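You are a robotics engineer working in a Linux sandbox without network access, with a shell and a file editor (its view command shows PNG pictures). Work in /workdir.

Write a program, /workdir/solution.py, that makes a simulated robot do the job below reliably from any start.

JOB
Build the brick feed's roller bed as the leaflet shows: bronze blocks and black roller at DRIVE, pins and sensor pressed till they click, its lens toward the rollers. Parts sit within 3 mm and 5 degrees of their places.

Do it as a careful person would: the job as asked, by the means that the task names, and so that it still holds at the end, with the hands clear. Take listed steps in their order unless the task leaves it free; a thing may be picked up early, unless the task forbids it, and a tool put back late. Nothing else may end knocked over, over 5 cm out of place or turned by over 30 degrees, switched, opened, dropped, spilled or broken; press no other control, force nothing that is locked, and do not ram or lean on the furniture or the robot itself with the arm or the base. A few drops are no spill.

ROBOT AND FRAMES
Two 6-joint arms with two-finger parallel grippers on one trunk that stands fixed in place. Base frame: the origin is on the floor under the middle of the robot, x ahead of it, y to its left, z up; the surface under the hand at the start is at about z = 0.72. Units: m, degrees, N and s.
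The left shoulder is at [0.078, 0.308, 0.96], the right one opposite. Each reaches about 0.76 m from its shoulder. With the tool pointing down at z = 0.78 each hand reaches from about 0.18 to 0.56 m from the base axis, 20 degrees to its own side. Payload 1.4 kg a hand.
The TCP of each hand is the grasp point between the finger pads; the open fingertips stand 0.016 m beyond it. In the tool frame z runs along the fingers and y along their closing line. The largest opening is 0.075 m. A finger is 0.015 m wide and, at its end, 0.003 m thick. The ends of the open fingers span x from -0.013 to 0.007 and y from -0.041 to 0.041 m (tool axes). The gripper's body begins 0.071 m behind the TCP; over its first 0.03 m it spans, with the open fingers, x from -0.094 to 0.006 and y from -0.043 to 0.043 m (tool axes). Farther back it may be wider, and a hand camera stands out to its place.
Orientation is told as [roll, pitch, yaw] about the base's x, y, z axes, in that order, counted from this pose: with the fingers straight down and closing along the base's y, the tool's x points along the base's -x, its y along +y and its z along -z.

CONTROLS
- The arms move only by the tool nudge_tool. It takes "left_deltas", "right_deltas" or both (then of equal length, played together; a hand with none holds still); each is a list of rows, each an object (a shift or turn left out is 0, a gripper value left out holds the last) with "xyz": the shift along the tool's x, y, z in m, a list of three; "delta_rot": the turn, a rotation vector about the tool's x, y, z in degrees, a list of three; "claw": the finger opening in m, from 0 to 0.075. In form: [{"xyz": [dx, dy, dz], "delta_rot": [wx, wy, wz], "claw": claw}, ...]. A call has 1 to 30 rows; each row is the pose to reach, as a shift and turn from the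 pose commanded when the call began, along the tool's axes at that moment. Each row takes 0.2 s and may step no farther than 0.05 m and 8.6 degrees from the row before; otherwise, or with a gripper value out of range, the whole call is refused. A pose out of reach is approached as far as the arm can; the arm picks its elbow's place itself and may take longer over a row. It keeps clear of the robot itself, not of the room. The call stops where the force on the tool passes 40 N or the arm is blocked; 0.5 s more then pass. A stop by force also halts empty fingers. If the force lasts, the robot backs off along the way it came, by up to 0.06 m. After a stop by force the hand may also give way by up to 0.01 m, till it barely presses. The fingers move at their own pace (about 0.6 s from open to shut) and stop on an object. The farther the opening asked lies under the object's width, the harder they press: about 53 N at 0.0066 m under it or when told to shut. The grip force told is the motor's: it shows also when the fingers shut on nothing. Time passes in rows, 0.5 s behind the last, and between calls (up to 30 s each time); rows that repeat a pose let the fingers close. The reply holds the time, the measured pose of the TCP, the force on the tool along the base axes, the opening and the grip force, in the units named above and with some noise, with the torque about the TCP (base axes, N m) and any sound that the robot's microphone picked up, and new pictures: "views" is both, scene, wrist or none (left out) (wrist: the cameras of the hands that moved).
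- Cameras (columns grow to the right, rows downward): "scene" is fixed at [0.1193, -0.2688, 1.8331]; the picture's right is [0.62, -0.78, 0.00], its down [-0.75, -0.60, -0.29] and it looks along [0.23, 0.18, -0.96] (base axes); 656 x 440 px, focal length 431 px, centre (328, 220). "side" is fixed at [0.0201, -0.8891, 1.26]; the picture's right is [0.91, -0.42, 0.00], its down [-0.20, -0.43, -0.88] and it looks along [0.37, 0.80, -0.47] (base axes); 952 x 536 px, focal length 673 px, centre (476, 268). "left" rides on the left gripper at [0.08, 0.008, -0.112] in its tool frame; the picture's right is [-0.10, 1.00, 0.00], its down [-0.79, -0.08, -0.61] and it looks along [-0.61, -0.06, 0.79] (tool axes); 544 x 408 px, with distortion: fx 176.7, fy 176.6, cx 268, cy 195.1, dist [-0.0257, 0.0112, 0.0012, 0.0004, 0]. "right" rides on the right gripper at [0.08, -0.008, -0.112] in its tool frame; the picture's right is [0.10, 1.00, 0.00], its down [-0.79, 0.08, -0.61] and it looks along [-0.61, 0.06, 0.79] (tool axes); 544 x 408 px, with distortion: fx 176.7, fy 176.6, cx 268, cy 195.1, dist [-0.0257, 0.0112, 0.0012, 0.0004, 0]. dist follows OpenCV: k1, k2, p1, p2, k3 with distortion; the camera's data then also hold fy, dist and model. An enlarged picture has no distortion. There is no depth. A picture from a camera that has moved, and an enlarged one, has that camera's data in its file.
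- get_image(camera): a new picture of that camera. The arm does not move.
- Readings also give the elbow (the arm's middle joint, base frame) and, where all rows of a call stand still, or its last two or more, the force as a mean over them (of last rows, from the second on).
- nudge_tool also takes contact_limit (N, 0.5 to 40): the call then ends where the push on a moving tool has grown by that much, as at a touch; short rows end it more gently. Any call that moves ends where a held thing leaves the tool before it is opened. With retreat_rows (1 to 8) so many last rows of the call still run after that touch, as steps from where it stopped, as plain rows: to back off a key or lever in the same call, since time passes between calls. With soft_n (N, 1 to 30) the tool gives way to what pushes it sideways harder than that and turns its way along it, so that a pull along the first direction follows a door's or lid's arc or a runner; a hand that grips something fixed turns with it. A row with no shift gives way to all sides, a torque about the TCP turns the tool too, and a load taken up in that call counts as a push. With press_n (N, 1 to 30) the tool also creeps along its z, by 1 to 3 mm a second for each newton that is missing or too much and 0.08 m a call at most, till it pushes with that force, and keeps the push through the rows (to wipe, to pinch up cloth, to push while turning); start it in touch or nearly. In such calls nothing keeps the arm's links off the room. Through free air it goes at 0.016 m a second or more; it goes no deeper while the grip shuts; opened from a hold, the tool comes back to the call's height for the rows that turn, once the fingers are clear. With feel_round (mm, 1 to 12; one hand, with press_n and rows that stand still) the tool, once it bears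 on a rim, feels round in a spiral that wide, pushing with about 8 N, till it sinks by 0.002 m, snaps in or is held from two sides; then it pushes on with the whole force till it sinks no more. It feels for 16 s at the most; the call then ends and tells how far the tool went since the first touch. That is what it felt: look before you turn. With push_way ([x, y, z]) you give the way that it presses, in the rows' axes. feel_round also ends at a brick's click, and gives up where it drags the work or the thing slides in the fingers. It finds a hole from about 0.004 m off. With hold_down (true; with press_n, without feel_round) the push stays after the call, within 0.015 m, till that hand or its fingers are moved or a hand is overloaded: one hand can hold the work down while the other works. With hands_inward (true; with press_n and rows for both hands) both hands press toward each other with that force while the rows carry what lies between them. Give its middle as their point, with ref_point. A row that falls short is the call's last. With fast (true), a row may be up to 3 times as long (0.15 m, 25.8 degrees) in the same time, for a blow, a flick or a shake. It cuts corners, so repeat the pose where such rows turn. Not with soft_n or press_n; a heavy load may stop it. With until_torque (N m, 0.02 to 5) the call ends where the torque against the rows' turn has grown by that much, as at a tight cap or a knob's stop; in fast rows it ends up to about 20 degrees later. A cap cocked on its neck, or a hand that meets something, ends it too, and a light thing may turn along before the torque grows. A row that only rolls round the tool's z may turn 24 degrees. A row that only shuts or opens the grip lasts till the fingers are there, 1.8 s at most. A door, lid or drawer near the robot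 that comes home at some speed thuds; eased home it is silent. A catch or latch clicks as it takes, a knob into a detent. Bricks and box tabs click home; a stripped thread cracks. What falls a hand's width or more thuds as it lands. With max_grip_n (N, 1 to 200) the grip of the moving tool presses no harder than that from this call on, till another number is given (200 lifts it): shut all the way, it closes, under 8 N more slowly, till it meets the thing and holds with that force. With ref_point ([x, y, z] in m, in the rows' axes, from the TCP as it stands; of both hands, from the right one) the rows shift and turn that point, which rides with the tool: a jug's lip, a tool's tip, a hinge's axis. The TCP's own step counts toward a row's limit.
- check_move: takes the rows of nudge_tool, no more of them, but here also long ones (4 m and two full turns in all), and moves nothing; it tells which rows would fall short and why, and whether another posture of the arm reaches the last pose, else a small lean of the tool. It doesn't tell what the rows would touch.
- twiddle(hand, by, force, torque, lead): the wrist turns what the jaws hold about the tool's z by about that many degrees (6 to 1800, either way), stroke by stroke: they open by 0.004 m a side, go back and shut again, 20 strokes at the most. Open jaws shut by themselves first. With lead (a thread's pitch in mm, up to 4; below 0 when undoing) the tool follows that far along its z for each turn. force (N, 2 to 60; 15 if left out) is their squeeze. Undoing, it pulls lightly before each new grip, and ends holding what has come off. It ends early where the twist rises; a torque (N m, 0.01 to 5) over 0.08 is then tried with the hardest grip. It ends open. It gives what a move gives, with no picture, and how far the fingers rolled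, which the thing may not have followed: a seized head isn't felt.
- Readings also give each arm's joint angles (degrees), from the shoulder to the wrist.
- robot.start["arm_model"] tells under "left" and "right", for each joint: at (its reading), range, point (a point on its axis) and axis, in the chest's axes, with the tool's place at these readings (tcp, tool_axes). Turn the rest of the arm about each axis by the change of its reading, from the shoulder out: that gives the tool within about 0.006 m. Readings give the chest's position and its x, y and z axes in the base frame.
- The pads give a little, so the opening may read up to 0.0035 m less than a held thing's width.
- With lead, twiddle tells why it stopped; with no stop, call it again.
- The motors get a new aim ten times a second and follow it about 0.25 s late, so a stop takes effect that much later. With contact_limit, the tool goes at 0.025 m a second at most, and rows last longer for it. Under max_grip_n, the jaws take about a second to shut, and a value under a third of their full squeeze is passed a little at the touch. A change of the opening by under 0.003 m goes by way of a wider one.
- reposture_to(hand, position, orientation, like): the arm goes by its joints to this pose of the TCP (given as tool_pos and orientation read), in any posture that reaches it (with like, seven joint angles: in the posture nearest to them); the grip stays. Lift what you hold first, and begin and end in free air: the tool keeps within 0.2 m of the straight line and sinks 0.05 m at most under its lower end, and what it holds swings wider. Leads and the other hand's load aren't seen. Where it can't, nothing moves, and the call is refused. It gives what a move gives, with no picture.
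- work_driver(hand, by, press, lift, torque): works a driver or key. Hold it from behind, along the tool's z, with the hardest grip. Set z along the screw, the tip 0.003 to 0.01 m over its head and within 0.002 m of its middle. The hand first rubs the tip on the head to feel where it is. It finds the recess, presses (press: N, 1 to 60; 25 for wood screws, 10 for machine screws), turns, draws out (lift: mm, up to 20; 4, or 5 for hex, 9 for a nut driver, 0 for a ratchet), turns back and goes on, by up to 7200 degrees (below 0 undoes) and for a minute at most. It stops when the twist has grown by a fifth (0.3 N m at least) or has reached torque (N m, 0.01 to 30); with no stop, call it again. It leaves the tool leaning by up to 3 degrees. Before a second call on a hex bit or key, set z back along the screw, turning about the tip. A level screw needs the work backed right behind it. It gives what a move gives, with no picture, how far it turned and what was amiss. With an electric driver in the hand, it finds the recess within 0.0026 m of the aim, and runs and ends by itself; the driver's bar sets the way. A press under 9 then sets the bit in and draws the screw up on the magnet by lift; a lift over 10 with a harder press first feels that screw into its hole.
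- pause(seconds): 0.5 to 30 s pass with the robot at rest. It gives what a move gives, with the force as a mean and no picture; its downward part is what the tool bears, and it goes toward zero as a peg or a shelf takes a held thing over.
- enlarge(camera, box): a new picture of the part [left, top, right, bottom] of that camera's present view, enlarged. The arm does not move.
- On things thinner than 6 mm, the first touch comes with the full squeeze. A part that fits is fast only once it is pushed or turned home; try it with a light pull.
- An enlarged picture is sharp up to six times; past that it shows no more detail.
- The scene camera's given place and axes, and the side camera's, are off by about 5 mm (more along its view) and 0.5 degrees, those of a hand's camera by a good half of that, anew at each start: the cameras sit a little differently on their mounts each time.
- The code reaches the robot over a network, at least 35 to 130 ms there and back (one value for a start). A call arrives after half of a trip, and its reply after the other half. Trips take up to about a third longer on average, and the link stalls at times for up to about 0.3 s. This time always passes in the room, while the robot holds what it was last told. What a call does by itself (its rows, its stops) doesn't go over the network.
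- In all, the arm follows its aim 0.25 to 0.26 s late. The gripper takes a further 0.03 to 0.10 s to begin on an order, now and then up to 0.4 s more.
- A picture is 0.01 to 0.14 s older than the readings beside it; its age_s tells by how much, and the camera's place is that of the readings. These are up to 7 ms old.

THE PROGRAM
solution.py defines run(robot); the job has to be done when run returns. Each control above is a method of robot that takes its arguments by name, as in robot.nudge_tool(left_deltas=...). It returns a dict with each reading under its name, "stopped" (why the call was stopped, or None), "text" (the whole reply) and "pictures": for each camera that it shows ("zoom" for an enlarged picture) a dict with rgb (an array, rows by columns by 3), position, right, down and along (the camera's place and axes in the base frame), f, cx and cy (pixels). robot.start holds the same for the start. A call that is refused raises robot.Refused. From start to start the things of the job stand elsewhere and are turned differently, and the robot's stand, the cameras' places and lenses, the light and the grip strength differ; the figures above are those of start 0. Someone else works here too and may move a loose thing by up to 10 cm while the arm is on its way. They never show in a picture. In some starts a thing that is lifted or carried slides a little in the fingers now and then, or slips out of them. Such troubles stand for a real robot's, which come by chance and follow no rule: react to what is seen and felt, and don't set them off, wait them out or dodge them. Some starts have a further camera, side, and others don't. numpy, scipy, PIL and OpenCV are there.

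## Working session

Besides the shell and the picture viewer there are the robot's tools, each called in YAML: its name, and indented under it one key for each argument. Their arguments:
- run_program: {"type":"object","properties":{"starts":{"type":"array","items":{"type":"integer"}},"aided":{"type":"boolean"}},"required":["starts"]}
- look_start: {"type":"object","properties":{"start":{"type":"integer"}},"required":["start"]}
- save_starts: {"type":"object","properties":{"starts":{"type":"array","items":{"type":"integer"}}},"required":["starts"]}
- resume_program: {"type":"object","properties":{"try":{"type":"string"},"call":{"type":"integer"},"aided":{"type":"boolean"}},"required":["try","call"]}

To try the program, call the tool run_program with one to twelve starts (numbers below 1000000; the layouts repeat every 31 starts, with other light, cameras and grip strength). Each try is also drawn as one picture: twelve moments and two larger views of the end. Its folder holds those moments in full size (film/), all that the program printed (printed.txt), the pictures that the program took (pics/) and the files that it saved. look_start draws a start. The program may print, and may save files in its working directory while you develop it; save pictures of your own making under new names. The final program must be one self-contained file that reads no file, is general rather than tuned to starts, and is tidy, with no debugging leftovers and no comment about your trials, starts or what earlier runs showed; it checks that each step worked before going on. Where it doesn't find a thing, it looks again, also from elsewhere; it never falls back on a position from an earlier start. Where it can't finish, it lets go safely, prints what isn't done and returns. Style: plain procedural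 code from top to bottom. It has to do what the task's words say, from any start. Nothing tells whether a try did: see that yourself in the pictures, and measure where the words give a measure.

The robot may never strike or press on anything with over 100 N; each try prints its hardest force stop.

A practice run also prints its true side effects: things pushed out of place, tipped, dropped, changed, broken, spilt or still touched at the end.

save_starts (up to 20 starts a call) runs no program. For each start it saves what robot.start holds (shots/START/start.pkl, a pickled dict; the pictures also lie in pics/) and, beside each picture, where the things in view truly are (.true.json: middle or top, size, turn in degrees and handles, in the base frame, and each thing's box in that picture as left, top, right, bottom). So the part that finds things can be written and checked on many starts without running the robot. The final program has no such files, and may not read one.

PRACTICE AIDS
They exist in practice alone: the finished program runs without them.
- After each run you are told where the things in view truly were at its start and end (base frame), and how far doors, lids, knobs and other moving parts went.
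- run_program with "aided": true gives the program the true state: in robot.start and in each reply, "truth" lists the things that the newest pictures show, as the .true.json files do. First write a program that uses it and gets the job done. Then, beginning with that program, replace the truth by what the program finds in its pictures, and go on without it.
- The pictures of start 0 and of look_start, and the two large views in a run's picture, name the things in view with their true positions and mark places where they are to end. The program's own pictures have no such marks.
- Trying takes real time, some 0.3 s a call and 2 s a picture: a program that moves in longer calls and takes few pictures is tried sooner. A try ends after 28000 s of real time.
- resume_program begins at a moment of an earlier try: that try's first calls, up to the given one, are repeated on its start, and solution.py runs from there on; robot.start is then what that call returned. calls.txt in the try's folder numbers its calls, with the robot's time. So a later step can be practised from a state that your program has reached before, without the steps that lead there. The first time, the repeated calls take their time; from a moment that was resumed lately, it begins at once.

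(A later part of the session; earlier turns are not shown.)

run_program:
  starts: [11,0,8,2,6,19,4,5,7,10,12,13]

```text
start 11: the program ran to its end; ended at 2265 s after 537 calls; force stops 1, the hardest at 45 N; side effects: rb block2 is still touched; picture: runs/018_start11/film.png
truly, at the start (base frame, m): bronze bearing block middle [0.42, 0.235, 0.733], turned -150.0 degrees; bronze bearing block middle [0.359, 0.204, 0.733], turned 86.0 degrees; nylon bearing block middle [0.548, 0.262, 0.733], turned -74.0 degrees; nylon bearing block middle [0.485, 0.218, 0.733], turned -80.0 degrees; nylon bearing block middle [0.66, 0.256, 0.733], turned -11.0 degrees; nylon bearing block middle [0.599, 0.213, 0.733], turned -165.0 degrees; nylon bearing block middle [0.794, 0.211, 0.733], turned -140.0 degrees; nylon bearing block middle [0.659, 0.204, 0.733], turned -99.0 degrees; drive roller middle [0.461, -0.331, 0.74], turned -180.0 degrees; steel roller middle [0.528, -0.325, 0.74], turned 180.0 degrees; steel roller middle [0.593, -0.325, 0.74], turned -180.0 degrees; steel roller middle [0.66, -0.325, 0.74], turned -180.0 degrees; keeper bar middle [0.552, 0.155, 0.733], turned 4.0 degrees; keeper bar middle [0.56, 0.109, 0.733], turned 0.0 degrees; lock pin middle [0.325, 0.118, 0.728], turned 144.0 degrees; lock pin middle [0.343, 0.01, 0.728], turned 162.0 degrees
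truly, at the end (base frame, m): bronze bearing block middle [0.64, 0.03, 0.763], turned -90.0 degrees; bronze bearing block middle [0.339, 0.04, 0.825], turned -152.0 degrees; nylon bearing block middle [0.5, -0.15, 0.763], turned -91.0 degrees; nylon bearing block middle [0.64, -0.03, 0.763], turned -90.0 degrees; nylon bearing block middle [0.5, -0.09, 0.763], turned -90.0 degrees; nylon bearing block middle [0.5, -0.03, 0.763], turned 90.0 degrees; nylon bearing block middle [0.847, 0.183, 0.733], turned -126.0 degrees; nylon bearing block middle [0.64, -0.15, 0.763], turned 90.0 degrees; drive roller middle [0.461, -0.331, 0.74], turned -180.0 degrees; steel roller middle [0.528, -0.325, 0.74], turned 180.0 degrees; steel roller middle [0.593, -0.325, 0.74], turned -180.0 degrees; steel roller middle [0.66, -0.325, 0.74], turned -180.0 degrees; keeper bar middle [0.552, 0.155, 0.733], turned 4.0 degrees; keeper bar middle [0.56, 0.109, 0.733], turned 0.0 degrees; lock pin middle [0.325, 0.118, 0.728], turned 144.0 degrees; lock pin middle [0.343, 0.01, 0.728], turned 162.0 degrees
Trying again: a nylon block is not where it was
Trying again: a nylon block is not where it was
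Trying again: a nylon block can't be reached
Trying again: a nylon block is not where it was
Trying again: the fingers missed a nylon block
Trying again: a nylon block can't be reached
Trying again: a nylon block is not where it was
Trying again: a nylon block is not where it was
Trying again: a nylon block can't be reached
Trying again: stopped in row 5 (left hand): the force on the tool passed its limit at 45 N (the readings are from after the stop); the commanded pose is now the measured one
Trying again: it found no way there; nothing moved
Trying again: it found no way there; nothing moved
Trying again: it found no way there; nothing moved
Trying again: it found no way there; nothing moved
Not done: 1 x nylon block, 1 x drive roller, 3 x steel roller, 2 x bar, 4 x pin, 1 x sensor

start 0: the program did not end by itself; ended at 844 s after 253 calls; force stops 0; side effects: none; picture: runs/018_start0/film.png
truly, at the start (base frame, m): bronze bearing block middle [0.24, 0.061, 0.733], turned -116.0 degrees; bronze bearing block middle [0.237, -0.058, 0.733], turned -6.0 degrees; nylon bearing block middle [0.423, 0.152, 0.733], turned 148.0 degrees; nylon bearing block middle [0.468, 0.108, 0.733], turned -89.0 degrees; nylon bearing block middle [0.626, 0.165, 0.733], turned 20.0 degrees; nylon bearing block middle [0.542, 0.14, 0.733], turned -119.0 degrees; nylon bearing block middle [0.582, 0.13, 0.733], turned 90.0 degrees; nylon bearing block middle [0.746, 0.074, 0.733], turned -31.0 degrees; drive roller middle [0.41, -0.431, 0.74], turned 180.0 degrees; steel roller middle [0.477, -0.425, 0.74], turned 180.0 degrees; steel roller middle [0.543, -0.425, 0.74], turned 180.0 degrees; steel roller middle [0.61, -0.425, 0.74], turned 180.0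 degrees; keeper bar middle [0.528, 0.055, 0.733], turned 1.0 degrees; keeper bar middle [0.51, 0.009, 0.733], turned 0.0 degrees; lock pin middle [0.318, 0.028, 0.728], turned 123.0 degrees; lock pin middle [0.299, -0.035, 0.728], turned 86.0 degrees
truly, at the end (base frame, m): bronze bearing block middle [0.45, -0.07, 0.763], turned -90.0 degrees; bronze bearing block middle [0.59, -0.07, 0.763], turned -90.0 degrees; nylon bearing block middle [0.59, -0.13, 0.763], turned 89.0 degrees; nylon bearing block middle [0.59, -0.191, 0.763], turned -90.0 degrees; nylon bearing block middle [0.45, -0.13, 0.763], turned -90.0 degrees; nylon bearing block middle [0.59, -0.25, 0.763], turned -90.0 degrees; nylon bearing block middle [0.45, -0.19, 0.763], turned 90.0 degrees; nylon bearing block middle [0.746, 0.074, 0.733], turned -31.0 degrees; drive roller middle [0.41, -0.431, 0.74], turned 180.0 degrees; steel roller middle [0.477, -0.425, 0.74], turned 180.0 degrees; steel roller middle [0.543, -0.425, 0.74], turned 180.0 degrees; steel roller middle [0.61, -0.425, 0.74], turned 180.0 degrees; keeper bar middle [0.528, 0.055, 0.733], turned 1.0 degrees; keeper bar middle [0.51, 0.009, 0.733], turned 0.0 degrees; lock pin middle [0.318, 0.028, 0.728], turned 123.0 degrees; lock pin middle [0.299, -0.035, 0.728], turned 86.0 degrees

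start 8: the program ran to its end; ended at 2408 s after 735 calls; force stops 0; side effects: none; picture: runs/018_start8/film.png
truly, at the start (base frame, m): bronze bearing block middle [0.331, 0.186, 0.733], turned -106.0 degrees; bronze bearing block middle [0.287, 0.09, 0.733], turned -85.0 degrees; nylon bearing block middle [0.57, 0.212, 0.733], turned -103.0 degrees; nylon bearing block middle [0.386, 0.168, 0.733], turned 22.0 degrees; nylon bearing block middle [0.683, 0.286, 0.733], turned -2.0 degrees; nylon bearing block middle [0.552, 0.163, 0.733], turned 77.0 degrees; nylon bearing block middle [0.768, 0.14, 0.733], turned -127.0 degrees; nylon bearing block middle [0.606, 0.165, 0.733], turned 24.0 degrees; drive roller middle [0.41, -0.381, 0.74], turned 180.0 degrees; steel roller middle [0.477, -0.375, 0.74], turned 180.0 degrees; steel roller middle [0.543, -0.375, 0.74], turned 180.0 degrees; steel roller middle [0.61, -0.375, 0.74], turned 180.0 degrees; keeper bar middle [0.527, 0.105, 0.733], turned 1.0 degrees; keeper bar middle [0.51, 0.059, 0.733], turned 0.0 degrees; lock pin middle [0.347, 0.076, 0.728], turned -96.0 degrees; lock pin middle [0.327, 0.013, 0.728], turned 137.0 degrees
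truly, at the end (base frame, m): bronze bearing block middle [0.59, -0.02, 0.763], turned -90.0 degrees; bronze bearing block middle [0.45, -0.02, 0.763], turned -90.0 degrees; nylon bearing block middle [0.59, -0.2, 0.763], turned 90.0 degrees; nylon bearing block middle [0.45, -0.08, 0.763], turned -90.0 degrees; nylon bearing block middle [0.59, -0.08, 0.763], turned -90.0 degrees; nylon bearing block middle [0.45, -0.14, 0.763], turned 90.0 degrees; nylon bearing block middle [0.45, -0.2, 0.763], turned -90.0 degrees; drive roller middle [0.525, -0.02, 0.767], turned -90.0 degrees; steel roller middle [0.52, -0.2, 0.767], turned 90.0 degrees; steel roller middle [0.519, -0.14, 0.767], turned -90.0 degrees; steel roller middle [0.519, -0.08, 0.767], turned 90.0 degrees; keeper bar middle [0.59, -0.11, 0.781], turned 90.0 degrees; keeper bar middle [0.45, -0.111, 0.781], turned 90.0 degrees; lock pin middle [0.45, -0.232, 0.785], turned -175.0 degrees; lock pin middle [0.45, 0.012, 0.785], turned -20.0 degrees; lock pin middle [0.59, -0.232, 0.785], turned 99.0 degrees
Trying again: stopped in row 11 (left hand): the held thing left the tool; the commanded pose is now the measured one
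Trying again: stopped in row 8 (right hand): the held thing left the tool; the commanded pose is now the measured one
The roller bed is built.

start 2: the program ran to its end; ended at 2714 s after 880 calls; force stops 0; side effects: none; picture: runs/018_start2/film.png
truly, at the start (base frame, m): bronze bearing block middle [0.369, 0.157, 0.733], turned 122.0 degrees; bronze bearing block middle [0.353, 0.209, 0.733], turned 8.0 degrees; nylon bearing block middle [0.53, 0.245, 0.733], turned 106.0 degrees; nylon bearing block middle [0.499, 0.196, 0.733], turned -131.0 degrees; nylon bearing block middle [0.606, 0.296, 0.733], turned 64.0 degrees; nylon bearing block middle [0.616, 0.219, 0.733], turned -118.0 degrees; nylon bearing block middle [0.667, 0.297, 0.733], turned 73.0 degrees; nylon bearing block middle [0.695, 0.211, 0.733], turned -75.0 degrees; drive roller middle [0.46, -0.331, 0.74], turned 180.0 degrees; steel roller middle [0.527, -0.325, 0.74], turned 180.0 degrees; steel roller middle [0.593, -0.325, 0.74], turned 180.0 degrees; steel roller middle [0.66, -0.325, 0.74], turned 180.0 degrees; keeper bar middle [0.555, 0.15, 0.733], turned 1.0 degrees; keeper bar middle [0.56, 0.109, 0.733], turned 0.0 degrees; lock pin middle [0.471, 0.067, 0.728], turned 177.0 degrees; lock pin middle [0.326, -0.01, 0.728], turned -112.0 degrees
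truly, at the end (base frame, m): bronze bearing block middle [0.64, 0.03, 0.763], turned 90.0 degrees; bronze bearing block middle [0.5, 0.03, 0.763], turned -90.0 degrees; nylon bearing block middle [0.5, -0.03, 0.763], turned 90.0 degrees; nylon bearing block middle [0.5, -0.09, 0.763], turned 90.0 degrees; nylon bearing block middle [0.5, -0.15, 0.763], turned -90.0 degrees; nylon bearing block middle [0.64, -0.15, 0.763], turned 90.0 degrees; nylon bearing block middle [0.64, -0.091, 0.763], turned -90.0 degrees; nylon bearing block middle [0.64, -0.03, 0.763], turned -90.0 degrees; drive roller middle [0.576, 0.03, 0.767], turned -90.0 degrees; steel roller middle [0.569, -0.15, 0.767], turned 90.0 degrees; steel roller middle [0.57, -0.09, 0.767], turned 90.0 degrees; steel roller middle [0.571, -0.03, 0.767], turned -90.0 degrees; keeper bar middle [0.5, -0.061, 0.781], turned -90.0 degrees; keeper bar middle [0.64, -0.06, 0.781], turned 90.0 degrees; lock pin middle [0.5, -0.182, 0.785], turned 94.0 degrees; lock pin middle [0.64, 0.062, 0.785], turned 38.0 degrees
Trying again: a pin does not go in
Trying again: the fingers missed a pin
The roller bed is built.

start 6: the program ran to its end; ended at 2035 s after 496 calls; force stops 0; side effects: none; picture: runs/018_start6/film.png
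truly, at the start (base frame, m): bronze bearing block middle [0.224, 0.197, 0.733], turned 161.0 degrees; bronze bearing block middle [0.329, 0.221, 0.733], turned -126.0 degrees; nylon bearing block middle [0.54, 0.266, 0.733], turned 22.0 degrees; nylon bearing block middle [0.506, 0.21, 0.733], turned -92.0 degrees; nylon bearing block middle [0.697, 0.293, 0.733], turned -125.0 degrees; nylon bearing block middle [0.616, 0.232, 0.733], turned -21.0 degrees; nylon bearing block middle [0.609, 0.297, 0.733], turned 146.0 degrees; nylon bearing block middle [0.682, 0.2, 0.733], turned -24.0 degrees; drive roller middle [0.46, -0.331, 0.74], turned 180.0 degrees; steel roller middle [0.527, -0.325, 0.74], turned 180.0 degrees; steel roller middle [0.593, -0.325, 0.74], turned 180.0 degrees; steel roller middle [0.66, -0.325, 0.74], turned 180.0 degrees; keeper bar middle [0.56, 0.155, 0.733], turned 0.0 degrees; keeper bar middle [0.56, 0.109, 0.733], turned 0.0 degrees; lock pin middle [0.357, -0.004, 0.728], turned -147.0 degrees; lock pin middle [0.428, 0.073, 0.728], turned -106.0 degrees
truly, at the end (base frame, m): bronze bearing block middle [0.64, 0.03, 0.763], turned -89.0 degrees; bronze bearing block middle [0.5, 0.03, 0.763], turned 90.0 degrees; nylon bearing block middle [0.5, -0.031, 0.763], turned -90.0 degrees; nylon bearing block middle [0.5, -0.15, 0.763], turned -90.0 degrees; nylon bearing block middle [0.64, -0.09, 0.763], turned 89.0 degrees; nylon bearing block middle [0.64, -0.15, 0.763], turned -89.0 degrees; nylon bearing block middle [0.64, -0.03, 0.763], turned 90.0 degrees; nylon bearing block middle [0.5, -0.09, 0.763], turned -90.0 degrees; drive roller middle [0.579, 0.074, 0.759], turned 112.0 degrees; steel roller middle [0.527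, -0.325, 0.74], turned 180.0 degrees; steel roller middle [0.593, -0.325, 0.74], turned 180.0 degrees; steel roller middle [0.66, -0.325, 0.74], turned 180.0 degrees; keeper bar middle [0.56, 0.155, 0.733], turned 0.0 degrees; keeper bar middle [0.56, 0.114, 0.733], turned -2.0 degrees; lock pin middle [0.357, -0.004, 0.728], turned -147.0 degrees; lock pin middle [0.428, 0.073, 0.728], turned -106.0 degrees
Trying again: stopped in row 9 (left hand): the held thing left the tool; the commanded pose is now the measured one
Trying again: a nylon block is not where it was
Trying again: stopped in row 25 (right hand): the held thing left the tool; the commanded pose is now the measured one
Trying again: a drive roller is not where it was
Trying again: a drive roller is missing
Trying again: a drive roller is not where it was
Trying again: a drive roller is missing
Trying again: a drive roller is not where it was
Not done: 1 x drive roller, 3 x steel roller, 2 x bar, 4 x pin, 1 x sensor

start 19: the program ran to its end; ended at 1410 s after 673 calls; force stops 0; side effects: none; picture: runs/018_start19/film.png
truly, at the start (base frame, m): bronze bearing block middle [0.231, 0.231, 0.733], turned -109.0 degrees; bronze bearing block middle [0.375, 0.257, 0.733], turned -155.0 degrees; nylon bearing block middle [0.544, 0.301, 0.733], turned -17.0 degrees; nylon bearing block middle [0.43, 0.251, 0.733], turned -86.0 degrees; nylon bearing block middle [0.666, 0.357, 0.733], turned 145.0 degrees; nylon bearing block middle [0.486, 0.254, 0.733], turned -60.0 degrees; nylon bearing block middle [0.676, 0.288, 0.733], turned 62.0 degrees; nylon bearing block middle [0.475, 0.307, 0.733], turned 143.0 degrees; drive roller middle [0.41, -0.281, 0.74], turned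 180.0 degrees; steel roller middle [0.477, -0.275, 0.74], turned 180.0 degrees; steel roller middle [0.543, -0.275, 0.74], turned 180.0 degrees; steel roller middle [0.61, -0.275, 0.74], turned 180.0 degrees; keeper bar middle [0.506, 0.201, 0.733], turned 3.0 degrees; keeper bar middle [0.491, 0.15, 0.733], turned -1.0 degrees; lock pin middle [0.32, 0.063, 0.728], turned -6.0 degrees; lock pin middle [0.406, 0.083, 0.728], turned 30.0 degrees
truly, at the end (base frame, m): bronze bearing block middle [0.59, 0.08, 0.763], turned -90.0 degrees; bronze bearing block middle [0.45, 0.08, 0.763], turned 90.0 degrees; nylon bearing block middle [0.45, -0.1, 0.763], turned -90.0 degrees; nylon bearing block middle [0.59, 0.02, 0.763], turned -90.0 degrees; nylon bearing block middle [0.59, -0.101, 0.763], turned 90.0 degrees; nylon bearing block middle [0.45, -0.04, 0.763], turned -90.0 degrees; nylon bearing block middle [0.59, -0.04, 0.763], turned 90.0 degrees; nylon bearing block middle [0.45, 0.02, 0.763], turned 90.0 degrees; drive roller middle [0.525, 0.08, 0.767], turned -90.0 degrees; steel roller middle [0.52, 0.02, 0.767], turned 90.0 degrees; steel roller middle [0.52, -0.1, 0.767], turned 90.0 degrees; steel roller middle [0.52, -0.04, 0.767], turned 90.0 degrees; keeper bar middle [0.59, -0.011, 0.781], turned -90.0 degrees; keeper bar middle [0.451, -0.011, 0.781], turned -90.0 degrees; lock pin middle [0.59, 0.112, 0.785], turned 11.0 degrees; lock pin middle [0.45, 0.112, 0.785], turned 63.0 degrees
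Trying again: the fingers missed a pin
The roller bed is built.

start 4: the program ran to its end; ended at 1563 s after 727 calls; force stops 0; side effects: none; picture: runs/018_start4/film.png
truly, at the start (base frame, m): bronze bearing block middle [0.304, 0.136, 0.733], turned -117.0 degrees; bronze bearing block middle [0.458, 0.159, 0.733], turned -111.0 degrees; nylon bearing block middle [0.398, 0.169, 0.733], turned -89.0 degrees; nylon bearing block middle [0.522, 0.2, 0.733], turned -79.0 degrees; nylon bearing block middle [0.621, 0.23, 0.733], turned -120.0 degrees; nylon bearing block middle [0.596, 0.178, 0.733], turned -87.0 degrees; nylon bearing block middle [0.704, 0.23, 0.733], turned -8.0 degrees; nylon bearing block middle [0.764, 0.142, 0.733], turned -107.0 degrees; drive roller middle [0.46, -0.381, 0.74], turned 180.0 degrees; steel roller middle [0.527, -0.375, 0.74], turned 180.0 degrees; steel roller middle [0.593, -0.375, 0.74], turned 180.0 degrees; steel roller middle [0.66, -0.375, 0.74], turned 180.0 degrees; keeper bar middle [0.536, 0.104, 0.733], turned 1.0 degrees; keeper bar middle [0.56, 0.059, 0.733], turned 0.0 degrees; lock pin middle [0.353, -0.065, 0.728], turned -22.0 degrees; lock pin middle [0.445, -0.087, 0.743], turned -169.0 degrees
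truly, at the end (base frame, m): bronze bearing block middle [0.5, -0.02, 0.763], turned -90.0 degrees; bronze bearing block middle [0.64, -0.02, 0.763], turned -90.0 degrees; nylon bearing block middle [0.5, -0.08, 0.763], turned -90.0 degrees; nylon bearing block middle [0.64, -0.2, 0.763], turned -90.0 degrees; nylon bearing block middle [0.5, -0.201, 0.763], turned 90.0 degrees; nylon bearing block middle [0.64, -0.14, 0.763], turned 90.0 degrees; nylon bearing block middle [0.5, -0.14, 0.763], turned -90.0 degrees; nylon bearing block middle [0.64, -0.08, 0.763], turned 90.0 degrees; drive roller middle [0.575, -0.02, 0.767], turned -90.0 degrees; steel roller middle [0.57, -0.08, 0.767], turned -90.0 degrees; steel roller middle [0.569, -0.201, 0.767], turned -90.0 degrees; steel roller middle [0.57, -0.14, 0.767], turned -90.0 degrees; keeper bar middle [0.64, -0.11, 0.781], turned 90.0 degrees; keeper bar middle [0.5, -0.11, 0.781], turned 90.0 degrees; lock pin middle [0.64, -0.232, 0.785], turned 150.0 degrees; lock pin middle [0.5, -0.232, 0.785], turned 129.0 degrees
The roller bed is built.

start 5: the program did not end by itself; ended at 652 s after 207 calls; force stops 0; side effects: rb block5 is still touched; picture: runs/018_start5/film.png
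truly, at the start (base frame, m): bronze bearing block middle [0.37, 0.114, 0.733], turned 22.0 degrees; bronze bearing block middle [0.363, 0.031, 0.733], turned -136.0 degrees; nylon bearing block middle [0.446, 0.146, 0.733], turned 26.0 degrees; nylon bearing block middle [0.497, 0.121, 0.733], turned 91.0 degrees; nylon bearing block middle [0.541, 0.154, 0.733], turned -93.0 degrees; nylon bearing block middle [0.601, 0.115, 0.733], turned -23.0 degrees; nylon bearing block middle [0.714, 0.228, 0.733], turned 130.0 degrees; nylon bearing block middle [0.553, 0.105, 0.733], turned -67.0 degrees; drive roller middle [0.46, -0.431, 0.74], turned 180.0 degrees; steel roller middle [0.527, -0.425, 0.74], turned 180.0 degrees; steel roller middle [0.593, -0.425, 0.74], turned 180.0 degrees; steel roller middle [0.66, -0.425, 0.74], turned 180.0 degrees; keeper bar middle [0.56, 0.055, 0.733], turned 0.0 degrees; keeper bar middle [0.541, 0.006, 0.733], turned -2.0 degrees; lock pin middle [0.352, -0.081, 0.728], turned -52.0 degrees; lock pin middle [0.342, -0.113, 0.728], turned 89.0 degrees
truly, at the end (base frame, m): bronze bearing block middle [0.5, -0.07, 0.763], turned 90.0 degrees; bronze bearing block middle [0.64, -0.07, 0.763], turned 90.0 degrees; nylon bearing block middle [0.5, -0.13, 0.763], turned 90.0 degrees; nylon bearing block middle [0.5, -0.19, 0.763], turned 90.0 degrees; nylon bearing block middle [0.547, 0.155, 0.773], turned -82.0 degrees; nylon bearing block middle [0.64, -0.25, 0.763], turned -90.0 degrees; nylon bearing block middle [0.714, 0.228, 0.733], turned 130.0 degrees; nylon bearing block middle [0.64, -0.13, 0.763], turned -90.0 degrees; drive roller middle [0.46, -0.431, 0.74], turned 180.0 degrees; steel roller middle [0.527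, -0.425, 0.74], turned 180.0 degrees; steel roller middle [0.593, -0.425, 0.74], turned 180.0 degrees; steel roller middle [0.66, -0.425, 0.74], turned 180.0 degrees; keeper bar middle [0.56, 0.055, 0.733], turned 0.0 degrees; keeper bar middle [0.541, 0.006, 0.733], turned -2.0 degrees; lock pin middle [0.352, -0.081, 0.728], turned -52.0 degrees; lock pin middle [0.342, -0.113, 0.728], turned 89.0 degrees

start 7: the program ran to its end; ended at 1351 s after 675 calls; force stops 0; side effects: none; picture: runs/018_start7/film.png
truly, at the start (base frame, m): bronze bearing block middle [0.301, 0.058, 0.733], turned -106.0 degrees; bronze bearing block middle [0.245, 0.023, 0.733], turned 9.0 degrees; nylon bearing block middle [0.336, 0.007, 0.733], turned -71.0 degrees; nylon bearing block middle [0.353, 0.068, 0.733], turned -154.0 degrees; nylon bearing block middle [0.492, 0.125, 0.733], turned -83.0 degrees; nylon bearing block middle [0.427, 0.07, 0.733], turned 42.0 degrees; nylon bearing block middle [0.611, 0.159, 0.733], turned -173.0 degrees; nylon bearing block middle [0.599, 0.062, 0.733], turned 15.0 degrees; drive roller middle [0.41, -0.481, 0.74], turned 180.0 degrees; steel roller middle [0.477, -0.475, 0.74], turned 180.0 degrees; steel roller middle [0.543, -0.475, 0.74], turned 180.0 degrees; steel roller middle [0.61, -0.475, 0.74], turned 180.0 degrees; keeper bar middle [0.51, 0.005, 0.733], turned 0.0 degrees; keeper bar middle [0.51, -0.041, 0.733], turned 0.0 degrees; lock pin middle [0.32, -0.082, 0.728], turned 82.0 degrees; lock pin middle [0.238, -0.151, 0.728], turned 75.0 degrees
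truly, at the end (base frame, m): bronze bearing block middle [0.45, -0.12, 0.763], turned -90.0 degrees; bronze bearing block middle [0.59, -0.12, 0.763], turned -90.0 degrees; nylon bearing block middle [0.59, -0.3, 0.763], turned -90.0 degrees; nylon bearing block middle [0.59, -0.18, 0.763], turned -90.0 degrees; nylon bearing block middle [0.45, -0.24, 0.763], turned -90.0 degrees; nylon bearing block middle [0.59, -0.24, 0.763], turned 90.0 degrees; nylon bearing block middle [0.45, -0.181, 0.763], turned 90.0 degrees; nylon bearing block middle [0.449, -0.3, 0.763], turned -90.0 degrees; drive roller middle [0.526, -0.12, 0.767], turned -90.0 degrees; steel roller middle [0.52, -0.18, 0.767], turned -90.0 degrees; steel roller middle [0.52, -0.24, 0.767], turned -90.0 degrees; steel roller middle [0.52, -0.3, 0.767], turned -90.0 degrees; keeper bar middle [0.59, -0.211, 0.781], turned 90.0 degrees; keeper bar middle [0.45, -0.21, 0.781], turned 90.0 degrees; lock pin middle [0.45, -0.332, 0.786], turned 65.0 degrees; lock pin middle [0.59, -0.332, 0.785], turned 120.0 degrees
Trying again: a nylon block is not where it was
The roller bed is built.

start 10: the program did not end by itself; ended at 84 s after 38 calls; force stops 0; side effects: rb block1 is still touched; picture: runs/018_start10/film.png
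truly, at the start (base frame, m): bronze bearing block middle [0.233, 0.185, 0.733], turned -33.0 degrees; bronze bearing block middle [0.224, 0.016, 0.733], turned -116.0 degrees; nylon bearing block middle [0.366, 0.229, 0.733], turned -124.0 degrees; nylon bearing block middle [0.462, 0.224, 0.733], turned 36.0 degrees; nylon bearing block middle [0.544, 0.272, 0.733], turned -105.0 degrees; nylon bearing block middle [0.528, 0.208, 0.733], turned -100.0 degrees; nylon bearing block middle [0.643, 0.26, 0.733], turned -115.0 degrees; nylon bearing block middle [0.574, 0.226, 0.733], turned 22.0 degrees; drive roller middle [0.41, -0.331, 0.74], turned 180.0 degrees; steel roller middle [0.477, -0.325, 0.74], turned 180.0 degrees; steel roller middle [0.543, -0.325, 0.74], turned 180.0 degrees; steel roller middle [0.61, -0.325, 0.74], turned 180.0 degrees; keeper bar middle [0.507, 0.157, 0.733], turned 0.0 degrees; keeper bar middle [0.496, 0.101, 0.733], turned -1.0 degrees; lock pin middle [0.339, 0.169, 0.728], turned 156.0 degrees; lock pin middle [0.332, -0.001, 0.728], turned -153.0 degrees
truly, at the end (base frame, m): bronze bearing block middle [0.234, 0.184, 0.766], turned -33.0 degrees; bronze bearing block middle [0.224, 0.016, 0.733], turned -116.0 degrees; nylon bearing block middle [0.366, 0.229, 0.733], turned -124.0 degrees; nylon bearing block middle [0.462, 0.224, 0.733], turned 36.0 degrees; nylon bearing block middle [0.544, 0.272, 0.733], turned -105.0 degrees; nylon bearing block middle [0.528, 0.208, 0.733], turned -100.0 degrees; nylon bearing block middle [0.643, 0.26, 0.733], turned -115.0 degrees; nylon bearing block middle [0.574, 0.226, 0.733], turned 22.0 degrees; drive roller middle [0.41, -0.331, 0.74], turned 180.0 degrees; steel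 roller middle [0.477, -0.325, 0.74], turned 180.0 degrees; steel roller middle [0.543, -0.325, 0.74], turned 180.0 degrees; steel roller middle [0.61, -0.325, 0.74], turned 180.0 degrees; keeper bar middle [0.507, 0.157, 0.733], turned 0.0 degrees; keeper bar middle [0.496, 0.101, 0.733], turned -1.0 degrees; lock pin middle [0.339, 0.169, 0.728], turned 156.0 degrees; lock pin middle [0.332, -0.001, 0.728], turned -153.0 degrees

start 12: the program ran to its end; ended at 2420 s after 719 calls; force stops 0; side effects: none; picture: runs/018_start12/film.png
truly, at the start (base frame, m): bronze bearing block middle [0.478, 0.192, 0.733], turned -87.0 degrees; bronze bearing block middle [0.436, 0.22, 0.733], turned -123.0 degrees; nylon bearing block middle [0.374, 0.205, 0.733], turned -177.0 degrees; nylon bearing block middle [0.518, 0.225, 0.733], turned -104.0 degrees; nylon bearing block middle [0.617, 0.256, 0.733], turned 174.0 degrees; nylon bearing block middle [0.572, 0.198, 0.733], turned -88.0 degrees; nylon bearing block middle [0.715, 0.267, 0.733], turned -77.0 degrees; nylon bearing block middle [0.659, 0.202, 0.733], turned -94.0 degrees; drive roller middle [0.46, -0.331, 0.74], turned 180.0 degrees; steel roller middle [0.527, -0.325, 0.74], turned 180.0 degrees; steel roller middle [0.593, -0.325, 0.74], turned 180.0 degrees; steel roller middle [0.66, -0.325, 0.74], turned 180.0 degrees; keeper bar middle [0.559, 0.152, 0.733], turned -1.0 degrees; keeper bar middle [0.549, 0.103, 0.733], turned 1.0 degrees; lock pin middle [0.385, 0.137, 0.728], turned -177.0 degrees; lock pin middle [0.297, 0.012, 0.728], turned 148.0 degrees
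truly, at the end (base frame, m): bronze bearing block middle [0.5, 0.03, 0.763], turned -90.0 degrees; bronze bearing block middle [0.64, 0.03, 0.763], turned -90.0 degrees; nylon bearing block middle [0.5, -0.03, 0.763], turned 90.0 degrees; nylon bearing block middle [0.64, -0.03, 0.763], turned -90.0 degrees; nylon bearing block middle [0.5, -0.09, 0.763], turned 90.0 degrees; nylon bearing block middle [0.5, -0.15, 0.763], turned -90.0 degrees; nylon bearing block middle [0.64, -0.09, 0.763], turned 90.0 degrees; nylon bearing block middle [0.64, -0.15, 0.763], turned 90.0 degrees; drive roller middle [0.577, 0.03, 0.767], turned -90.0 degrees; steel roller middle [0.571, -0.03, 0.767], turned -90.0 degrees; steel roller middle [0.57, -0.15, 0.767], turned -90.0 degrees; steel roller middle [0.569, -0.09, 0.767], turned -90.0 degrees; keeper bar middle [0.64, -0.06, 0.781], turned 90.0 degrees; keeper bar middle [0.5, -0.06, 0.781], turned -90.0 degrees; lock pin middle [0.5, 0.062, 0.785], turned 118.0 degrees; lock pin middle [0.64, 0.062, 0.785], turned 41.0 degrees
The roller bed is built.

start 13: the program ran to its end; ended at 2438 s after 723 calls; force stops 0; side effects: none; picture: runs/018_start13/film.png
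truly, at the start (base frame, m): bronze bearing block middle [0.243, 0.051, 0.733], turned 77.0 degrees; bronze bearing block middle [0.293, 0.068, 0.733], turned -101.0 degrees; nylon bearing block middle [0.358, 0.174, 0.733], turned 57.0 degrees; nylon bearing block middle [0.49, 0.131, 0.733], turned -106.0 degrees; nylon bearing block middle [0.633, 0.151, 0.733], turned -105.0 degrees; nylon bearing block middle [0.579, 0.121, 0.733], turned -89.0 degrees; nylon bearing block middle [0.644, 0.246, 0.733], turned -136.0 degrees; nylon bearing block middle [0.686, 0.05, 0.733], turned -60.0 degrees; drive roller middle [0.41, -0.431, 0.74], turned 180.0 degrees; steel roller middle [0.477, -0.425, 0.74], turned 180.0 degrees; steel roller middle [0.543, -0.425, 0.74], turned 180.0 degrees; steel roller middle [0.61, -0.425, 0.74], turned 180.0 degrees; keeper bar middle [0.49, 0.053, 0.733], turned 5.0 degrees; keeper bar middle [0.517, 0.01, 0.733], turned 0.0 degrees; lock pin middle [0.319, 0.013, 0.728], turned 156.0 degrees; lock pin middle [0.314, -0.073, 0.728], turned -47.0 degrees
truly, at the end (base frame, m): bronze bearing block middle [0.59, -0.071, 0.763], turned -90.0 degrees; bronze bearing block middle [0.45, -0.071, 0.763], turned -90.0 degrees; nylon bearing block middle [0.59, -0.19, 0.763], turned 90.0 degrees; nylon bearing block middle [0.45, -0.13, 0.763], turned -90.0 degrees; nylon bearing block middle [0.59, -0.251, 0.763], turned -90.0 degrees; nylon bearing block middle [0.45, -0.25, 0.763], turned -91.0 degrees; nylon bearing block middle [0.45, -0.191, 0.763], turned 90.0 degrees; nylon bearing block middle [0.59, -0.13, 0.763], turned -90.0 degrees; drive roller middle [0.525, -0.071, 0.767], turned -90.0 degrees; steel roller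 middle [0.519, -0.19, 0.767], turned -90.0 degrees; steel roller middle [0.52, -0.25, 0.767], turned 90.0 degrees; steel roller middle [0.519, -0.13, 0.767], turned -90.0 degrees; keeper bar middle [0.45, -0.161, 0.781], turned 90.0 degrees; keeper bar middle [0.59, -0.16, 0.781], turned 90.0 degrees; lock pin middle [0.59, -0.038, 0.785], turned 30.0 degrees; lock pin middle [0.45, -0.282, 0.785], turned 144.0 degrees
The roller bed is built.
```

```bash
cd /workdir; free -m; for s in 0 5 10; do echo "== $s"; tail -3 runs/018_start$s/log.txt | cut -c1-200; tail -5 runs/018_start$s/printed.txt; tail -2 runs/018_start$s/calls.txt; done; grep -H " end " runs/018_*/log.txt; df -h /workdir | tail -1
```

```text
               total        used        free      shared  buff/cache   available
Mem:            3984         299        3759          13          99        3684
Swap:              0           0           0
== 0
253 checkpoint
253 plan nylon block 0 inf [744.8  66.6 732.7]
253 plan nylon block 1 inf [744.8  66.6 732.7]
252 843.9 s enlarge
253 844.4 s enlarge
== 5
205   > nudge_tool r {'max_grip_n': 40} F [-1.5 -0.9 -0.4] w 29.30 g 35.60  
207   see block 0.89 [ 5.3  0.4  2.5 -0.6  1.6 -0.4]
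207 in hand [ 5.4  0.4  2.4 -0.6  1.6 -0.4]
206 651.4 s nudge_tool
207 652.0 s enlarge
== 10
38   see block 0.79 [ 0.2  0.4  0.6 -0.3  0.1 -0.1]
38   see block 0.80 [ 0.2  0.4  0.7 -0.3  0.  -0.2]
38 in hand [ 0.2  0.4  0.6 -0.3  0.1 -0.1]
37 83.5 s nudge_tool
38 83.6 s enlarge
runs/018_start11/log.txt:533 end 4089.42
runs/018_start12/log.txt:719 end 3242.13
runs/018_start13/log.txt:723 end 3189.64
runs/018_start19/log.txt:673 end 2626.67
runs/018_start2/log.txt:880 end 3740.40
runs/018_start4/log.txt:727 end 2707.77
runs/018_start6/log.txt:496 end 3416.76
runs/018_start7/log.txt:675 end 2534.63
runs/018_start8/log.txt:735 end 3280.89
/dev/vda        252G  6.3G   75G   8% /
```

```bash
cd /workdir; wc -l src/*.py; ls runs | tail -20; free -m; nproc
```

```text
    56 src/arm.py
   133 src/geo.py
    63 src/hooks.py
   444 src/job.py
   246 src/motion.py
   235 src/plan.py
    70 src/room.py
   131 src/scene.py
   202 src/see.py
   230 src/survey.py
   104 src/things.py
  1914 total
015_start9
016_start9
017_start14
017_start17
017_start19
017_start2
017_start3
017_start6
018_start0
018_start10
018_start11
018_start12
018_start13
018_start19
018_start2
018_start4
018_start5
018_start6
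018_start7
018_start8
               total        used        free      shared  buff/cache   available
Mem:            3984         300        3757          13         101        3684
Swap:              0           0           0
2
```

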